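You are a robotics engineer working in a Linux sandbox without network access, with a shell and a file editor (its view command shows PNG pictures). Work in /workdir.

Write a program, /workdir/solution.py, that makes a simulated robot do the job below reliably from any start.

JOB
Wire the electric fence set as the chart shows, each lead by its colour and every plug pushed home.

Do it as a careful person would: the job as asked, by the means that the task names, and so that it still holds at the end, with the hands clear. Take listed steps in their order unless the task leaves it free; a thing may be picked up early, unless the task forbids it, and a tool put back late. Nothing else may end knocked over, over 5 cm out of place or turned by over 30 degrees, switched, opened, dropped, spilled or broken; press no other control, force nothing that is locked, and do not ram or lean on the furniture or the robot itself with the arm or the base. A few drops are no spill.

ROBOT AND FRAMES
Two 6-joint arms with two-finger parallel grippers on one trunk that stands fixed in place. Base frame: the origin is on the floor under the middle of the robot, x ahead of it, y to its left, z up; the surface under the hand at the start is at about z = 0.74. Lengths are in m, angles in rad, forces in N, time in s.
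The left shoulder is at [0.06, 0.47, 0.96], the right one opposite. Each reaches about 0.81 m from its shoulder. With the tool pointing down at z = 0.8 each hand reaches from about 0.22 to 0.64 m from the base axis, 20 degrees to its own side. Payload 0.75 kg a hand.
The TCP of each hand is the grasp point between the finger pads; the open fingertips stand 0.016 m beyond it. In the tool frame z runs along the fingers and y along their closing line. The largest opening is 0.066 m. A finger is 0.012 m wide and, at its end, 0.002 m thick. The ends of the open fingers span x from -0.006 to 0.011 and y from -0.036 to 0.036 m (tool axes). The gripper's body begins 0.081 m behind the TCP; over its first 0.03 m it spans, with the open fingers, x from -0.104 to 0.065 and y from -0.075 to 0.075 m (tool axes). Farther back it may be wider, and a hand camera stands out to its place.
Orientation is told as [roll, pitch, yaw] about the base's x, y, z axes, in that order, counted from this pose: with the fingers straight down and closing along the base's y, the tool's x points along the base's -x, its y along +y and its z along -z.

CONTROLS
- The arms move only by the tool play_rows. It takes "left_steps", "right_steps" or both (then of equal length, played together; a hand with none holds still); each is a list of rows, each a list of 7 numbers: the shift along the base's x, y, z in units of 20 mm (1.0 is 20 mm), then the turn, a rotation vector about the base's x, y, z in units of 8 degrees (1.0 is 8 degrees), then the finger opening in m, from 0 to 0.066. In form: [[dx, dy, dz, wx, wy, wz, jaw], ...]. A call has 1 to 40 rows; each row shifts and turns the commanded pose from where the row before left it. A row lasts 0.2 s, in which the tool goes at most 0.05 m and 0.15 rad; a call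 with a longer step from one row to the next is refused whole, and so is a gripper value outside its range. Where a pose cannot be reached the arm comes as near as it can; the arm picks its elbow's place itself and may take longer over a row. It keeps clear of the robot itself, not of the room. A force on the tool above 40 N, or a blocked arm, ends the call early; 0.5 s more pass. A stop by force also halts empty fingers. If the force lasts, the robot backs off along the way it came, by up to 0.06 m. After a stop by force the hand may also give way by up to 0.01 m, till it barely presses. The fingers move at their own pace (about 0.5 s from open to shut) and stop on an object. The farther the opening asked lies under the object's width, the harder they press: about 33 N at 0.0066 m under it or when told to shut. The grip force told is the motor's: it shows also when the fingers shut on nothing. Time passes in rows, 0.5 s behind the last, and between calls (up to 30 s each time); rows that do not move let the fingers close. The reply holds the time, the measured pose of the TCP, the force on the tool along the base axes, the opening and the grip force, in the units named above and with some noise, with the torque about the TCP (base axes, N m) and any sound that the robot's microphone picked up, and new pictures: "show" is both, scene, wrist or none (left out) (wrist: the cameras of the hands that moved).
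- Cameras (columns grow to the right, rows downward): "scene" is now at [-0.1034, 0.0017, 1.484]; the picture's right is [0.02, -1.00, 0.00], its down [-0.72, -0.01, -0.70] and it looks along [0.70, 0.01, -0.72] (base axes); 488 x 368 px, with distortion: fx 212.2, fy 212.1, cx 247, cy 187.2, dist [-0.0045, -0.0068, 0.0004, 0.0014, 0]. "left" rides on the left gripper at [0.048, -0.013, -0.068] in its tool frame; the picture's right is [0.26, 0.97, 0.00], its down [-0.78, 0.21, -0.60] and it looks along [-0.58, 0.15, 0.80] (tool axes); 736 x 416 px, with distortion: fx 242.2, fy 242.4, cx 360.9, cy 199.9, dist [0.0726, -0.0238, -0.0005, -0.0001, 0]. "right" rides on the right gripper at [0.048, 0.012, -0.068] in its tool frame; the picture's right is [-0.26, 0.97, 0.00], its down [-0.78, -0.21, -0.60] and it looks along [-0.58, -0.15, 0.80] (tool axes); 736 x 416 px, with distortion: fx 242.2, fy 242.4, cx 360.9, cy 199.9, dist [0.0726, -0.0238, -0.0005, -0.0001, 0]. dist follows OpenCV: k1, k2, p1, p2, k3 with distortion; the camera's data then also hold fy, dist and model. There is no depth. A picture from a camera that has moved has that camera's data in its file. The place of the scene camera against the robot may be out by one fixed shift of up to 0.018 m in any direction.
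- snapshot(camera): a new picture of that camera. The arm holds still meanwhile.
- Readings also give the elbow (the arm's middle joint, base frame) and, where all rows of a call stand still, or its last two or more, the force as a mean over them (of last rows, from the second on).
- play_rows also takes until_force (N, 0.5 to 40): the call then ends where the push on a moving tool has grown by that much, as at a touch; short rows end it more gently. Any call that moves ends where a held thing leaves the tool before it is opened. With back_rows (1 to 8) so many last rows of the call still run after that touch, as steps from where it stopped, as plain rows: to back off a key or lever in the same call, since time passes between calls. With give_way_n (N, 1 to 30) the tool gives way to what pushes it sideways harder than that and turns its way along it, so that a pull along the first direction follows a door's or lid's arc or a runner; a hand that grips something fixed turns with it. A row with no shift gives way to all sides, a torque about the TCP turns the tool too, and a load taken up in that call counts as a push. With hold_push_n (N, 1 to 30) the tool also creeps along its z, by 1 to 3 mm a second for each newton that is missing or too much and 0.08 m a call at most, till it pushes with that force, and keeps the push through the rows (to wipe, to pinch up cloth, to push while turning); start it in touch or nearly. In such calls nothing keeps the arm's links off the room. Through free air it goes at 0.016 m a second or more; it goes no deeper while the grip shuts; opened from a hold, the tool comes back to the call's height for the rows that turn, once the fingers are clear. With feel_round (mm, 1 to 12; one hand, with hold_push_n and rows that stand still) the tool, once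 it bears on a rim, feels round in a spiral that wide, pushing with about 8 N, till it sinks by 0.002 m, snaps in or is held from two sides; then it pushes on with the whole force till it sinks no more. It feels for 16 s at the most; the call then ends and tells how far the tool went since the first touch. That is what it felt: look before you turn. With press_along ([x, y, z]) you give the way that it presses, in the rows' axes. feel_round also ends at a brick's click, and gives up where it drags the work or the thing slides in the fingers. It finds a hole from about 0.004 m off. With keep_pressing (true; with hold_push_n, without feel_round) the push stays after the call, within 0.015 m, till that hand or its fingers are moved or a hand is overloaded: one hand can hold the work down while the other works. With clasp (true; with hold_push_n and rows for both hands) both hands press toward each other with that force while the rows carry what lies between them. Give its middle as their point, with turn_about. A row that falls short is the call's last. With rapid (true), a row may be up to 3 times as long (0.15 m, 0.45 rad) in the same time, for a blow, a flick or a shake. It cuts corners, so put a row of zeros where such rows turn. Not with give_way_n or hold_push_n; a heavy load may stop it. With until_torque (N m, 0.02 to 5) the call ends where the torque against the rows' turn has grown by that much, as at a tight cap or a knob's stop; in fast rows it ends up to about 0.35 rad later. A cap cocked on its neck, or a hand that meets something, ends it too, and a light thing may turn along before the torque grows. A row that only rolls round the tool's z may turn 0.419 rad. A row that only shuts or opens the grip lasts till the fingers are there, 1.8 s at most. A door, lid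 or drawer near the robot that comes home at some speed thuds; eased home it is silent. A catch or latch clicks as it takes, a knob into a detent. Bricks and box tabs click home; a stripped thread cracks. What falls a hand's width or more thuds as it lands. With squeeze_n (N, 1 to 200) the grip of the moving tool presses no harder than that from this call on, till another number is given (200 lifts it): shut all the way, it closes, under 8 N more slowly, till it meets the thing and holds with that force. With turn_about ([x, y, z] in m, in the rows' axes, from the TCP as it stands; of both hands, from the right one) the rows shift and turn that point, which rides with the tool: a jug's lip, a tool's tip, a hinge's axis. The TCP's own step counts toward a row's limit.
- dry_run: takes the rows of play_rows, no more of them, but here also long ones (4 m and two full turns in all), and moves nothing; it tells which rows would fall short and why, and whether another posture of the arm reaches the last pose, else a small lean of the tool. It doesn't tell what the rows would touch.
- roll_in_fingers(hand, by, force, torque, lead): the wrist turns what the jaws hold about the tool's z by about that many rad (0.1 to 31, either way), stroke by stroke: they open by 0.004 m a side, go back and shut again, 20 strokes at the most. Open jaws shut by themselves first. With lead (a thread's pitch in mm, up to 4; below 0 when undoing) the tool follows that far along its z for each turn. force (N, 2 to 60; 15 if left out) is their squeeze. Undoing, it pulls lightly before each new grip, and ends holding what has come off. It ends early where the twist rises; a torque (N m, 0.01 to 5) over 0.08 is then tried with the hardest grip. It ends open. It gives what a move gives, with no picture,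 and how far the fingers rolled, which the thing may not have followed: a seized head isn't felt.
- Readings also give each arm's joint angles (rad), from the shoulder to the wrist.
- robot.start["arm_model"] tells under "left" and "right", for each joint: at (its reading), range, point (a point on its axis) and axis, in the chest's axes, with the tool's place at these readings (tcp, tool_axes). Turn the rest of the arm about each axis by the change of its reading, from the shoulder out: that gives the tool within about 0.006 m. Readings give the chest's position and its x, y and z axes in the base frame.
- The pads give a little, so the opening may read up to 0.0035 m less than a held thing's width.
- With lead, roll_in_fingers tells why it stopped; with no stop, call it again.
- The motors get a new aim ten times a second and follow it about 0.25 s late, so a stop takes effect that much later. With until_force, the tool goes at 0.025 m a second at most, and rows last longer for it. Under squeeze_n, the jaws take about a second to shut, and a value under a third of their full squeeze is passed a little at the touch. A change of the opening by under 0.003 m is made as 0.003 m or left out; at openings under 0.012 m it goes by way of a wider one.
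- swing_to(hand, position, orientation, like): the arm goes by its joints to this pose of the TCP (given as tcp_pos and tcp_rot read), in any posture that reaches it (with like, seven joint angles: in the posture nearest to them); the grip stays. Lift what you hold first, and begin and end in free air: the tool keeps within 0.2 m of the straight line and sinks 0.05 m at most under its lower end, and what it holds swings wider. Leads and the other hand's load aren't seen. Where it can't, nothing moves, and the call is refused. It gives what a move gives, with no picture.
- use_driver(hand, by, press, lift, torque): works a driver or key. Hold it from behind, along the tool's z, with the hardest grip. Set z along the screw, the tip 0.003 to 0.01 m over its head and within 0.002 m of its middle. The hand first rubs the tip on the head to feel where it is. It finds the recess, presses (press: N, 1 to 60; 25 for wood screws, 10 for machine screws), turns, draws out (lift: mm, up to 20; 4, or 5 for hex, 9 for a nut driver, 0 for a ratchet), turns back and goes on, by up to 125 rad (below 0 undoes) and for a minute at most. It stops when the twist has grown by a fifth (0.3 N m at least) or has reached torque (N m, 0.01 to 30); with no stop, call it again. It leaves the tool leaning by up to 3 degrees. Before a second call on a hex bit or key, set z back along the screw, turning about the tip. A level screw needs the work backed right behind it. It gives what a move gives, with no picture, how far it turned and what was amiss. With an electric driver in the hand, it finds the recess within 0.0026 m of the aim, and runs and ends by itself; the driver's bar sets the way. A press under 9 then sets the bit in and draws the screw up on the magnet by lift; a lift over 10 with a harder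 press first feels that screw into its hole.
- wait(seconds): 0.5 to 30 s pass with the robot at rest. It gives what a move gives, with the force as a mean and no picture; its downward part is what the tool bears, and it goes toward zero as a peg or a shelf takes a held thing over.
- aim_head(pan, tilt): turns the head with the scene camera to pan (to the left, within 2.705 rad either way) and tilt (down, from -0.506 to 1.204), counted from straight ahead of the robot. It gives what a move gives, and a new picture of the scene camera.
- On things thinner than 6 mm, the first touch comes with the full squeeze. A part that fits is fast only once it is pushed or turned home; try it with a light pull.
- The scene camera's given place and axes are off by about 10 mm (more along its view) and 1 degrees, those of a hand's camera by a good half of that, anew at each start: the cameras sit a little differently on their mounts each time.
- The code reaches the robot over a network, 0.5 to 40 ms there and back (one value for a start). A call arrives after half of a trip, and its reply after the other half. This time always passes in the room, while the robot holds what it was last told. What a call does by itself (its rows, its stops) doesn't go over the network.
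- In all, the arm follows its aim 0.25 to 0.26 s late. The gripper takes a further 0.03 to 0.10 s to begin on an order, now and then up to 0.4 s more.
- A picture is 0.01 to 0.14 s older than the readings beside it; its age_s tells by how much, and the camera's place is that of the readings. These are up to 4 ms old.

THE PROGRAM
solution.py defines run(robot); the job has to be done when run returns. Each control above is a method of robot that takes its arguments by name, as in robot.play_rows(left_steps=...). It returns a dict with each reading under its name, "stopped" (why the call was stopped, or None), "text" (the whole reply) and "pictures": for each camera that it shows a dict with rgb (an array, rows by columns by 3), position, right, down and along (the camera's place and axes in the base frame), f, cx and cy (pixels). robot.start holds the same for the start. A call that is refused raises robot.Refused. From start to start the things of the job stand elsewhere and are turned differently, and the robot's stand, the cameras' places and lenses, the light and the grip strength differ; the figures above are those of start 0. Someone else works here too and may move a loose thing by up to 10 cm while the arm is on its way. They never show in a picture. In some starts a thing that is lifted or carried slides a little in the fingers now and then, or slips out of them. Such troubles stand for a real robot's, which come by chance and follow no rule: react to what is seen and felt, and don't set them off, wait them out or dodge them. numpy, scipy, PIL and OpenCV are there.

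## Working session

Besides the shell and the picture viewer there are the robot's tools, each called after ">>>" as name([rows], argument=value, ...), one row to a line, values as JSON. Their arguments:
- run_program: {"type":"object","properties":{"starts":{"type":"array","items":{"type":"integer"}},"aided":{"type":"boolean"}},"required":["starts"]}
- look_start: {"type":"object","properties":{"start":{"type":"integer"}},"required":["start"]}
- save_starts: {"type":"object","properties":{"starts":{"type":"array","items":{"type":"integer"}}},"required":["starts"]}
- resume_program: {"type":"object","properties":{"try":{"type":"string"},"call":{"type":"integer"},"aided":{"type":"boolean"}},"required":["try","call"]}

Start 0 reads:
time: 0.0
left_tcp_pos: [0.284, 0.052, 1.046]
left_tcp_rot: [0.016, 0.007, -0.005]
left_wrist_force: [-1.1, -0.4, 0.2]
left_wrist_torque: [0.04, 0.02, 0.01]
left_width: 0.066
left_gripper_force: 0.0
left_joint angles: [1.079, 0.435, 0.0, 1.007, 0.0, 1.717, 1.073]
left_elbow: [0.1451, 0.311, 1.2069]
right_tcp_pos: [0.3272, -0.2592, 1.0882]
right_tcp_rot: [-0.009, 0.014, 0.002]
right_wrist_force: [0.7, -0.4, 0.0]
right_wrist_torque: [0.02, -0.02, 0.01]
right_width: 0.066
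right_gripper_force: 0.0
right_joint angles: [0.667, -0.051, 0.0, 1.536, 0.002, 1.672, 0.663]
right_elbow: [0.0951, -0.442, 1.263]
chest position: [0.0001, -0.0001, 0.9602]
chest axes: [[1.0, -0.0002, 0.0], [0.0002, 1.0, 0.0], [0.0, 0.0, 1.0]]
head pan, tilt: [0.016, 0.801]
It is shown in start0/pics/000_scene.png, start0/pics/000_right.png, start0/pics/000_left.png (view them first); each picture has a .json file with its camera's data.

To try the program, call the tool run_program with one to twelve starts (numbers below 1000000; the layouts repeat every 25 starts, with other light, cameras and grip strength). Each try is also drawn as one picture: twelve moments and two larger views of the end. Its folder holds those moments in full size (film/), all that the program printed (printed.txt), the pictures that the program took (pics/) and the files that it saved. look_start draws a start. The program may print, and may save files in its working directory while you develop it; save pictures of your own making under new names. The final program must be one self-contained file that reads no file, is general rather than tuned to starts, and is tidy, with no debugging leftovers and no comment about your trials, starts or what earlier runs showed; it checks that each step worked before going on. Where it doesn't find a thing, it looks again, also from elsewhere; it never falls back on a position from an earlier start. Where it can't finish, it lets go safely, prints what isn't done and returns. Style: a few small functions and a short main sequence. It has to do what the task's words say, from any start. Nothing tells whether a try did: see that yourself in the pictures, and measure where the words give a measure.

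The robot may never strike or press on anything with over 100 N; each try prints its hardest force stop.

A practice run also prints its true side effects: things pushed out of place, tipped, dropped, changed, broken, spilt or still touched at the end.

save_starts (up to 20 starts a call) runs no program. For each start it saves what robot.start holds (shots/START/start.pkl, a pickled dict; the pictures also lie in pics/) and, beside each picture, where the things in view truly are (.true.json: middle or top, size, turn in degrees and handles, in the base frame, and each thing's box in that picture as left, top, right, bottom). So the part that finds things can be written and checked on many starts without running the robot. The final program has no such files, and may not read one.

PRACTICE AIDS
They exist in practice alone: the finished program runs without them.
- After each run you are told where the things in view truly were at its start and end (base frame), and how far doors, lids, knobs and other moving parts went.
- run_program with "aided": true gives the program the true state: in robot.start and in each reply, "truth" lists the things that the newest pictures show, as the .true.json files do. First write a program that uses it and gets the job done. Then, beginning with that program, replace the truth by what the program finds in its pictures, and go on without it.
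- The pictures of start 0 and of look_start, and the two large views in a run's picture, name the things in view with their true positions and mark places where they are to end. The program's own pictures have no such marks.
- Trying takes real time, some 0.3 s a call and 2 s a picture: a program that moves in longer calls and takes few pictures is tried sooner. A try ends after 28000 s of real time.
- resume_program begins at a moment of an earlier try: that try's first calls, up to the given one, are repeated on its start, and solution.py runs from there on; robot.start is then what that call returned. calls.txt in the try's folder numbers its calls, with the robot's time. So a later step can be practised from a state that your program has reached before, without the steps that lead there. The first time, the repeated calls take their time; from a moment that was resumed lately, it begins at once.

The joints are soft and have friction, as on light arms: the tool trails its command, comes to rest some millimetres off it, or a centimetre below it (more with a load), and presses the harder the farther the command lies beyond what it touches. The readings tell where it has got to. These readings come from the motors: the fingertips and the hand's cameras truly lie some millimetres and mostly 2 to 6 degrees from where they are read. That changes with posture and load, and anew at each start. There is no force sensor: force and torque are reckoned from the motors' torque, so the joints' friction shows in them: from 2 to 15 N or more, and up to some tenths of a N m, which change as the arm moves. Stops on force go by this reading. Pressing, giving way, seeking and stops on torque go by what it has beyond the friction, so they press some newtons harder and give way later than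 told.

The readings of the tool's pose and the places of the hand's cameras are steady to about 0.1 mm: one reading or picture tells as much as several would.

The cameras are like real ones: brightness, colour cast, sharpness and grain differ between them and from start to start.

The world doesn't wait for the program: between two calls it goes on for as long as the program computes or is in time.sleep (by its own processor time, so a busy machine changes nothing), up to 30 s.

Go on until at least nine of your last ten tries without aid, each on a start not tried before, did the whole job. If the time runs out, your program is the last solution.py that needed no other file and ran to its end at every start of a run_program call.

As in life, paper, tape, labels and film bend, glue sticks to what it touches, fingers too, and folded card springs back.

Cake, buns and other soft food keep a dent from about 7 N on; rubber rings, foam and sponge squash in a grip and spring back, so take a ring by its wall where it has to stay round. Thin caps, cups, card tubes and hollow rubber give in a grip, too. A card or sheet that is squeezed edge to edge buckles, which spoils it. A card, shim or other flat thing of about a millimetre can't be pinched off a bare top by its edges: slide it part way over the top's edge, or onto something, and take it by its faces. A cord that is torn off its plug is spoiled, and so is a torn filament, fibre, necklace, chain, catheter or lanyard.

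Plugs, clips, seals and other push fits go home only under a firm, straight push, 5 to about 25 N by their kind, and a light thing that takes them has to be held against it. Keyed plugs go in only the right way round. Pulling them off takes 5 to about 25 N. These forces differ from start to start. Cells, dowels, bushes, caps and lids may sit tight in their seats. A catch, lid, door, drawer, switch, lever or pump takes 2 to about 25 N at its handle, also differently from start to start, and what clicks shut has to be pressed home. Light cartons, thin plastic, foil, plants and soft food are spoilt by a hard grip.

```bash
cd /workdir; ls -laR . | head -60; cat start0/pics/*.json; nproc; free -g; python3 -V; pip list 2>/dev/null
```

```text
.:
total 16
drwxr-xr-x  4 agent agent 4096 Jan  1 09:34 .
drwxr-xr-x 22 root  root  4096 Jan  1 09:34 ..
drwxr-xr-x  2 agent agent 4096 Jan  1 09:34 pics
drwxr-xr-x  3 agent agent 4096 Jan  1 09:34 start0

./pics:
total 8
drwxr-xr-x 2 agent agent 4096 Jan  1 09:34 .
drwxr-xr-x 4 agent agent 4096 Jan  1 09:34 ..

./start0:
total 12
drwxr-xr-x 3 agent agent 4096 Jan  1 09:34 .
drwxr-xr-x 4 agent agent 4096 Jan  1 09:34 ..
drwxr-xr-x 2 agent agent 4096 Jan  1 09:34 pics

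./start0/pics:
total 1100
drwxr-xr-x 2 agent agent   4096 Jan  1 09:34 .
drwxr-xr-x 3 agent agent   4096 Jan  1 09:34 ..
-rw-r--r-- 1 agent agent    277 Jan  1  1970 000_left.json
-rw-r--r-- 1 agent agent 493052 Jan  1  1970 000_left.png
-rw-r--r-- 1 agent agent    281 Jan  1  1970 000_right.json
-rw-r--r-- 1 agent agent 370369 Jan  1  1970 000_right.png
-rw-r--r-- 1 agent agent    277 Jan  1  1970 000_scene.json
-rw-r--r-- 1 agent agent 236891 Jan  1  1970 000_scene.png
{"position": [0.2374, 0.0389, 1.1148], "right": [-0.2525, 0.9674, 0.0165], "down": [0.7807, 0.1937, 0.5941], "along": [0.5716, 0.1629, -0.8042], "f": 242.2, "cx": 360.9, "cy": 199.9, "fy": 242.4, "dist": [0.0726, -0.0238, -0.0005, -0.0001, 0], "model": "radial", "age_s": 0.04}{"position": [0.2796, -0.2459, 1.1573], "right": [0.2526, 0.9675, -0.0124], "down": [0.7843, -0.1972, 0.5883], "along": [0.5667, -0.1583, -0.8086], "f": 242.2, "cx": 360.9, "cy": 199.9, "fy": 242.4, "dist": [0.0726, -0.0238, -0.0005, -0.0001, 0], "model": "radial", "age_s": 0.032}{"position": [-0.1034, 0.0017, 1.484], "right": [0.0156, -0.9999, 0.0], "down": [-0.7178, -0.0112, -0.6962], "along": [0.6961, 0.0108, -0.7179], "f": 212.2, "cx": 247.0, "cy": 187.2, "fy": 212.1, "dist": [-0.0045, -0.0068, 0.0004, 0.0014, 0], "model": "radial", "age_s": 0.041}2
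               total        used        free      shared  buff/cache   available
Mem:               3           0           3           0           0           3
Swap:              0           0           0
Python 3.13.15
```

View /workdir/start0/pics/000_scene.png

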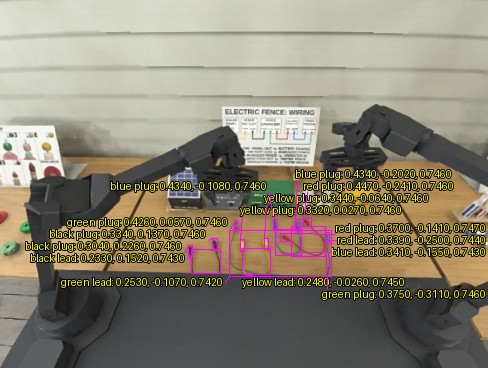

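View /workdir/start0/pics/000_right.png

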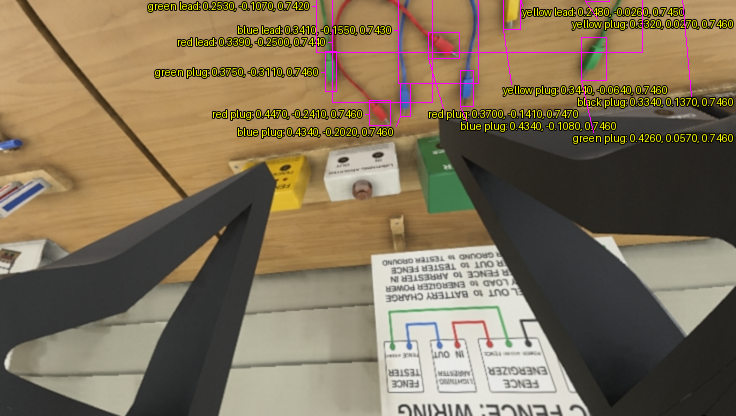

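View /workdir/start0/pics/000_left.png

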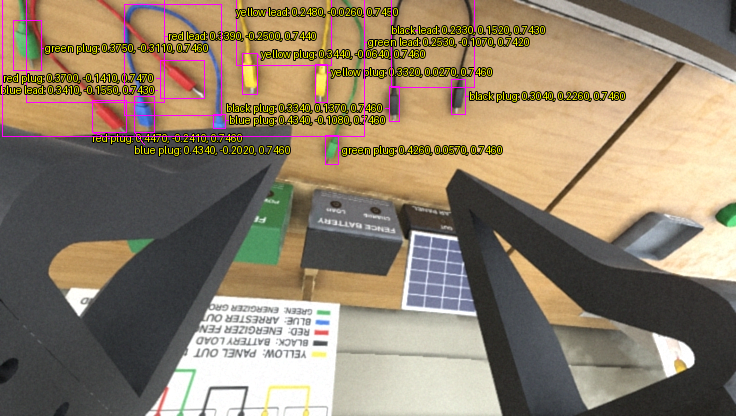

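>>> save_starts(starts=[0,1,2,3,4,5,6,7,8,9,10,11,12,13,14,15,16,17,18,19])

```text
shots/0: start.pkl, pics/000_scene.true.json, pics/000_right.true.json, pics/000_left.true.json
shots/1: start.pkl, pics/000_scene.true.json, pics/000_right.true.json, pics/000_left.true.json
shots/2: start.pkl, pics/000_scene.true.json, pics/000_right.true.json, pics/000_left.true.json
shots/3: start.pkl, pics/000_scene.true.json, pics/000_right.true.json, pics/000_left.true.json
shots/4: start.pkl, pics/000_scene.true.json, pics/000_right.true.json, pics/000_left.true.json
shots/5: start.pkl, pics/000_scene.true.json, pics/000_right.true.json, pics/000_left.true.json
shots/6: start.pkl, pics/000_scene.true.json, pics/000_right.true.json, pics/000_left.true.json
shots/7: start.pkl, pics/000_scene.true.json, pics/000_right.true.json, pics/000_left.true.json
shots/8: start.pkl, pics/000_scene.true.json, pics/000_right.true.json, pics/000_left.true.json
shots/9: start.pkl, pics/000_scene.true.json, pics/000_right.true.json, pics/000_left.true.json
shots/10: start.pkl, pics/000_scene.true.json, pics/000_right.true.json, pics/000_left.true.json
shots/11: start.pkl, pics/000_scene.true.json, pics/000_right.true.json, pics/000_left.true.json
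shots/12: start.pkl, pics/000_scene.true.json, pics/000_right.true.json, pics/000_left.true.json
shots/13: start.pkl, pics/000_scene.true.json, pics/000_right.true.json, pics/000_left.true.json
shots/14: start.pkl, pics/000_scene.true.json, pics/000_right.true.json, pics/000_left.true.json
shots/15: start.pkl, pics/000_scene.true.json, pics/000_right.true.json, pics/000_left.true.json
shots/16: start.pkl, pics/000_scene.true.json, pics/000_right.true.json, pics/000_left.true.json
shots/17: start.pkl, pics/000_scene.true.json, pics/000_right.true.json, pics/000_left.true.json
shots/18: start.pkl, pics/000_scene.true.json, pics/000_right.true.json, pics/000_left.true.json
shots/19: start.pkl, pics/000_scene.true.json, pics/000_right.true.json, pics/000_left.true.json
```

```bash
cd /workdir; ls shots/0 shots/0/pics; cat shots/0/pics/000_scene.true.json; echo; python3 -c "
import pickle
d=pickle.load(open('shots/0/start.pkl','rb'))
for k,v in d.items():
    if k=='pictures':
        for c,p in v.items(): print(c,{a:(b.shape if a=='rgb' else b) for a,b in p.items()})
    else: print(k,':',v)
"; python3 -c "
import numpy,scipy,cv2,PIL;print(numpy.__version__,scipy.__version__,cv2.__version__,PIL.__version__)"; python3 -c "import matplotlib"; python3 -c "import sklearn"; python3 -c "import torch"; which gcc
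```

```text
shots/0:
pics
start.pkl

shots/0/pics:
000_left.json
000_left.png
000_left.true.json
000_right.json
000_right.png
000_right.true.json
000_scene.json
000_scene.png
000_scene.true.json
{"time_s": 0.0, "things": [{"name": "yellow lead", "centre": [0.248, -0.026, 0.745], "corners": [[0.318, -0.067, 0.746], [0.306, 0.026, 0.746], [0.211, 0.005, 0.747], [0.218, -0.061, 0.746]], "top_z": 0.747, "box": [242, 248, 270, 274]}, {"name": "yellow plug", "centre": [0.332, 0.027, 0.746], "size": [0.013, 0.013, 0.038], "yaw": -87.0, "tilt": 90, "foot_top_z": [0.74, 0.753], "box": [240, 239, 244, 251]}, {"name": "yellow plug", "centre": [0.344, -0.064, 0.746], "size": [0.013, 0.013, 0.038], "yaw": -85.0, "tilt": 90, "foot_top_z": [0.74, 0.753], "box": [264, 238, 268, 249]}, {"name": "black lead", "centre": [0.233, 0.152, 0.743], "corners": [[0.309, 0.128, 0.746], [0.279, 0.217, 0.746], [0.192, 0.17, 0.742], [0.208, 0.109, 0.742]], "top_z": 0.746, "box": [191, 249, 220, 273]}, {"name": "black plug", "centre": [0.304, 0.226, 0.746], "size": [0.013, 0.013, 0.038], "yaw": -71.0, "tilt": 90, "foot_top_z": [0.74, 0.753], "box": [188, 245, 192, 256]}, {"name": "black plug", "centre": [0.334, 0.137, 0.746], "size": [0.013, 0.013, 0.038], "yaw": -71.0, "tilt": 90, "foot_top_z": [0.74, 0.753], "box": [212, 238, 217, 250]}, {"name": "red lead", "centre": [0.339, -0.25, 0.744], "corners": [[0.423, -0.257, 0.746], [0.351, -0.163, 0.748], [0.292, -0.246, 0.744], [0.345, -0.297, 0.742]], "top_z": 0.748, "box": [291, 226, 325, 256]}, {"name": "red plug", "centre": [0.37, -0.141, 0.747], "size": [0.013, 0.013, 0.042], "yaw": -40.0, "tilt": 87, "foot_top_z": [0.739, 0.754], "box": [280, 233, 291, 241]}, {"name": "red plug", "centre": [0.447, -0.241, 0.746], "size": [0.013, 0.013, 0.042], "yaw":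 -57.0, "tilt": 90, "foot_top_z": [0.74, 0.753], "box": [303, 218, 311, 226]}, {"name": "blue lead", "centre": [0.341, -0.155, 0.743], "corners": [[0.405, -0.202, 0.746], [0.405, -0.108, 0.746], [0.307, -0.124, 0.742], [0.303, -0.188, 0.742]], "top_z": 0.746, "box": [275, 229, 301, 255]}, {"name": "blue plug", "centre": [0.434, -0.108, 0.746], "size": [0.013, 0.013, 0.042], "yaw": -90.0, "tilt": 90, "foot_top_z": [0.74, 0.753], "box": [273, 219, 277, 229]}, {"name": "blue plug", "centre": [0.434, -0.202, 0.746], "size": [0.013, 0.013, 0.042], "yaw": -90.0, "tilt": 90, "foot_top_z": [0.74, 0.753], "box": [295, 219, 299, 230]}, {"name": "green lead", "centre": [0.253, -0.107, 0.742], "corners": [[0.397, 0.06, 0.746], [0.255, 0.066, 0.742], [0.203, -0.264, 0.742], [0.346, -0.307, 0.746]], "top_z": 0.746, "box": [229, 230, 331, 276]}, {"name": "green plug", "centre": [0.426, 0.057, 0.746], "size": [0.013, 0.013, 0.042], "yaw": -97.0, "tilt": 90, "foot_top_z": [0.74, 0.753], "box": [234, 220, 237, 231]}, {"name": "green plug", "centre": [0.375, -0.311, 0.746], "size": [0.013, 0.013, 0.042], "yaw": -98.0, "tilt": 90, "foot_top_z": [0.74, 0.753], "box": [325, 232, 329, 243]}]}
stopped : None
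text : time: 0.0
left_tcp_pos: [0.284, 0.052, 1.046]
left_tcp_rot: [0.016, 0.007, -0.005]
left_wrist_force: [-1.1, -0.4, 0.2]
left_wrist_torque: [0.04, 0.02, 0.01]
left_width: 0.066
left_gripper_force: 0.0
left_joint angles: [1.079, 0.435, 0.0, 1.007, 0.0, 1.717, 1.073]
left_elbow: [0.1451, 0.311, 1.2069]
right_tcp_pos: [0.3272, -0.2592, 1.0882]
right_tcp_rot: [-0.009, 0.014, 0.002]
right_wrist_force: [0.7, -0.4, 0.0]
right_wrist_torque: [0.02, -0.02, 0.01]
right_width: 0.066
right_gripper_force: 0.0
right_joint angles: [0.667, -0.051, 0.0, 1.536, 0.002, 1.672, 0.663]
right_elbow: [0.0951, -0.442, 1.263]
chest position: [0.0001, -0.0001, 0.9602]
chest axes: [[1.0, -0.0002, 0.0], [0.0002, 1.0, 0.0], [0.0, 0.0, 1.0]]
head pan, tilt: [0.016, 0.801]
time : 0.0
left_tcp_pos : [0.284, 0.052, 1.046]
left_tcp_rot : [0.016, 0.007, -0.005]
left_wrist_force : [-1.1, -0.4, 0.2]
left_wrist_torque : [0.04, 0.02, 0.01]
left_width : 0.066
left_gripper_force : 0.0
left_joint angles : [1.079, 0.435, 0.0, 1.007, 0.0, 1.717, 1.073]
left_elbow : [0.1451, 0.311, 1.2069]
right_tcp_pos : [0.3272, -0.2592, 1.0882]
right_tcp_rot : [-0.009, 0.014, 0.002]
right_wrist_force : [0.7, -0.4, 0.0]
right_wrist_torque : [0.02, -0.02, 0.01]
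right_width : 0.066
right_gripper_force : 0.0
right_joint angles : [0.667, -0.051, 0.0, 1.536, 0.002, 1.672, 0.663]
right_elbow : [0.0951, -0.442, 1.263]
chest position : [0.0001, -0.0001, 0.9602]
chest axes : [[1.0, -0.0002, 0.0], [0.0002, 1.0, 0.0], [0.0, 0.0, 1.0]]
head pan, tilt : [0.016, 0.801]
scene {'position': array([-0.1034,  0.0017,  1.484 ]), 'right': array([ 0.0156, -0.9999,  0.    ]), 'down': array([-0.7178, -0.0112, -0.6962]), 'along': array([ 0.6961,  0.0108, -0.7179]), 'f': 212.2, 'cx': 247.0, 'cy': 187.2, 'fy': 212.1, 'dist': array([-0.0045, -0.0068,  0.0004,  0.0014,  0.    ]), 'model': 'radial', 'age_s': 0.041, 'rgb': (368, 488, 3)}
right {'position': array([ 0.2796, -0.2459,  1.1573]), 'right': array([ 0.2526,  0.9675, -0.0124]), 'down': array([ 0.7843, -0.1972,  0.5883]), 'along': array([ 0.5667, -0.1583, -0.8086]), 'f': 242.2, 'cx': 360.9, 'cy': 199.9, 'fy': 242.4, 'dist': array([ 0.0726, -0.0238, -0.0005, -0.0001,  0.    ]), 'model': 'radial', 'age_s': 0.032, 'rgb': (416, 736, 3)}
left {'position': array([0.2374, 0.0389, 1.1148]), 'right': array([-0.2525,  0.9674,  0.0165]), 'down': array([0.7807, 0.1937, 0.5941]), 'along': array([ 0.5716,  0.1629, -0.8042]), 'f': 242.2, 'cx': 360.9, 'cy': 199.9, 'fy': 242.4, 'dist': array([ 0.0726, -0.0238, -0.0005, -0.0001,  0.    ]), 'model': 'radial', 'age_s': 0.04, 'rgb': (416, 736, 3)}
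arm_model : {'left': {'at': [1.07949, 0.43424, 0.0, 1.00723, -0.00052, 1.71793, 1.07408], 'range': [[-3.05433, 3.05433], [-1.81514, 1.22173], [0.0, 0.0], [0.03491, 3.10669], [-3.05433, 3.05433], [-1.8326, 2.19911], [-3.05433, 3.05433]], 'point': [[0.06, 0.47, -0.048], [0.06, 0.47, 0.0], [0.06, 0.47, 0.0], [0.145, 0.3111, 0.2471], [0.2386, 0.1362, 0.2729], [0.2854, 0.0488, 0.2858], [0.2846, 0.0504, 0.1811]], 'axis': [[0.0, 0.0, -1.0], [0.8817, 0.4718, 0.0], [0.0, 0.0, 0.0], [0.8817, 0.4718, 0.0], [-0.4679, 0.8743, -0.129], [0.8817, 0.4719, 0.0005], [0.0079, -0.0158, 0.9998]], 'slides': [False, False, False, False, False, False, False], 'tcp': [0.2839, 0.052, 0.0861], 'tool_axes': [[-1.0, 0.0044, 0.0072], [0.0045, 0.9999, 0.0158], [-0.0072, 0.0158, -0.9998]]}, 'right': {'at': [0.66654, -0.04992, 0.0, 1.53606, 0.00192, 1.67168, 0.6634], 'range': [[-3.05433, 3.05433], [-1.81514, 1.22173], [0.0, 0.0], [0.03491, 3.10669], [-3.05433, 3.05433], [-1.8326, 2.19911], [-3.05433, 3.05433]], 'point': [[0.06, -0.47, -0.0481], [0.06, -0.47, 0.0], [0.06, -0.47, 0.0], [0.095, -0.4425, 0.3026], [0.2516, -0.3193, 0.3195], [0.3299, -0.2576, 0.3279], [0.3285, -0.2585, 0.2232]], 'axis': [[0.0, 0.0, 1.0], [-0.6183, 0.7859, 0.0], [0.0, 0.0, 0.0], [-0.6183, 0.7859, 0.0], [0.7831, 0.6161, 0.0845], [-0.6184, 0.7858, 0.002], [-0.0141, -0.0086, -0.9999]], 'slides': [False, False, False, False, False, False, False], 'tcp': [0.3272, -0.2594, 0.1282], 'tool_axes': [[-0.9999, -0.0025, 0.0133], [-0.0026, 1.0, -0.0086], [-0.0133, -0.0086, -0.9999]]}}
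2.3.5 1.16.1 4.12.0 12.3.0Traceback (most recent call last):
  File "<string>", line 1, in <module>
    import matplotlib
ModuleNotFoundError: No module named 'matplotlib'
Traceback (most recent call last):
  File "<string>", line 1, in <module>
    import sklearn
ModuleNotFoundError: No module named 'sklearn'
Traceback (most recent call last):
  File "<string>", line 1, in <module>
    import torch
ModuleNotFoundError: No module named 'torch'
which: no gcc in (/usr/local/sbin:/usr/local/bin:/usr/sbin:/usr/bin:/sbin:/bin)
```

>>> save_starts(starts=[20,21,22,23,24])

```text
shots/20: start.pkl, pics/000_scene.true.json, pics/000_right.true.json, pics/000_left.true.json
shots/21: start.pkl, pics/000_scene.true.json, pics/000_right.true.json, pics/000_left.true.json
shots/22: start.pkl, pics/000_scene.true.json, pics/000_right.true.json, pics/000_left.true.json
shots/23: start.pkl, pics/000_scene.true.json, pics/000_right.true.json, pics/000_left.true.json
shots/24: start.pkl, pics/000_scene.true.json, pics/000_right.true.json, pics/000_left.true.json
```

```bash
cd /workdir; mkdir -p dev view; cat > dev/mont.py <<'E'
import cv2,numpy as np,sys
def mont(ims,cols):
    h=max(i.shape[0] for i in ims);w=max(i.shape[1] for i in ims)
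    rows=(len(ims)+cols-1)//cols
    M=np.zeros((rows*h,cols*w,3),np.uint8)
    for k,i in enumerate(ims):
        M[k//cols*h:k//cols*h+i.shape[0],k%cols*w:k%cols*w+i.shape[1]]=i
    return M
E
python3 -c "
import sys;sys.path.insert(0,'dev')
from mont import *
for g in range(3):
  ims=[]
  for s in range(g*9,min(25,g*9+9)):
    i=cv2.imread(f'shots/{s}/pics/000_scene.png')[80:300,130:370]
    i=cv2.resize(i,None,fx=2.7,fy=2.7,interpolation=cv2.INTER_CUBIC)
    cv2.putText(i,str(s),(5,25),0,0.9,(0,0,255),2)
    ims.append(i)
  cv2.imwrite(f'view/sc{g}.png',mont(ims,3))
"
```

```text
(no output)
```

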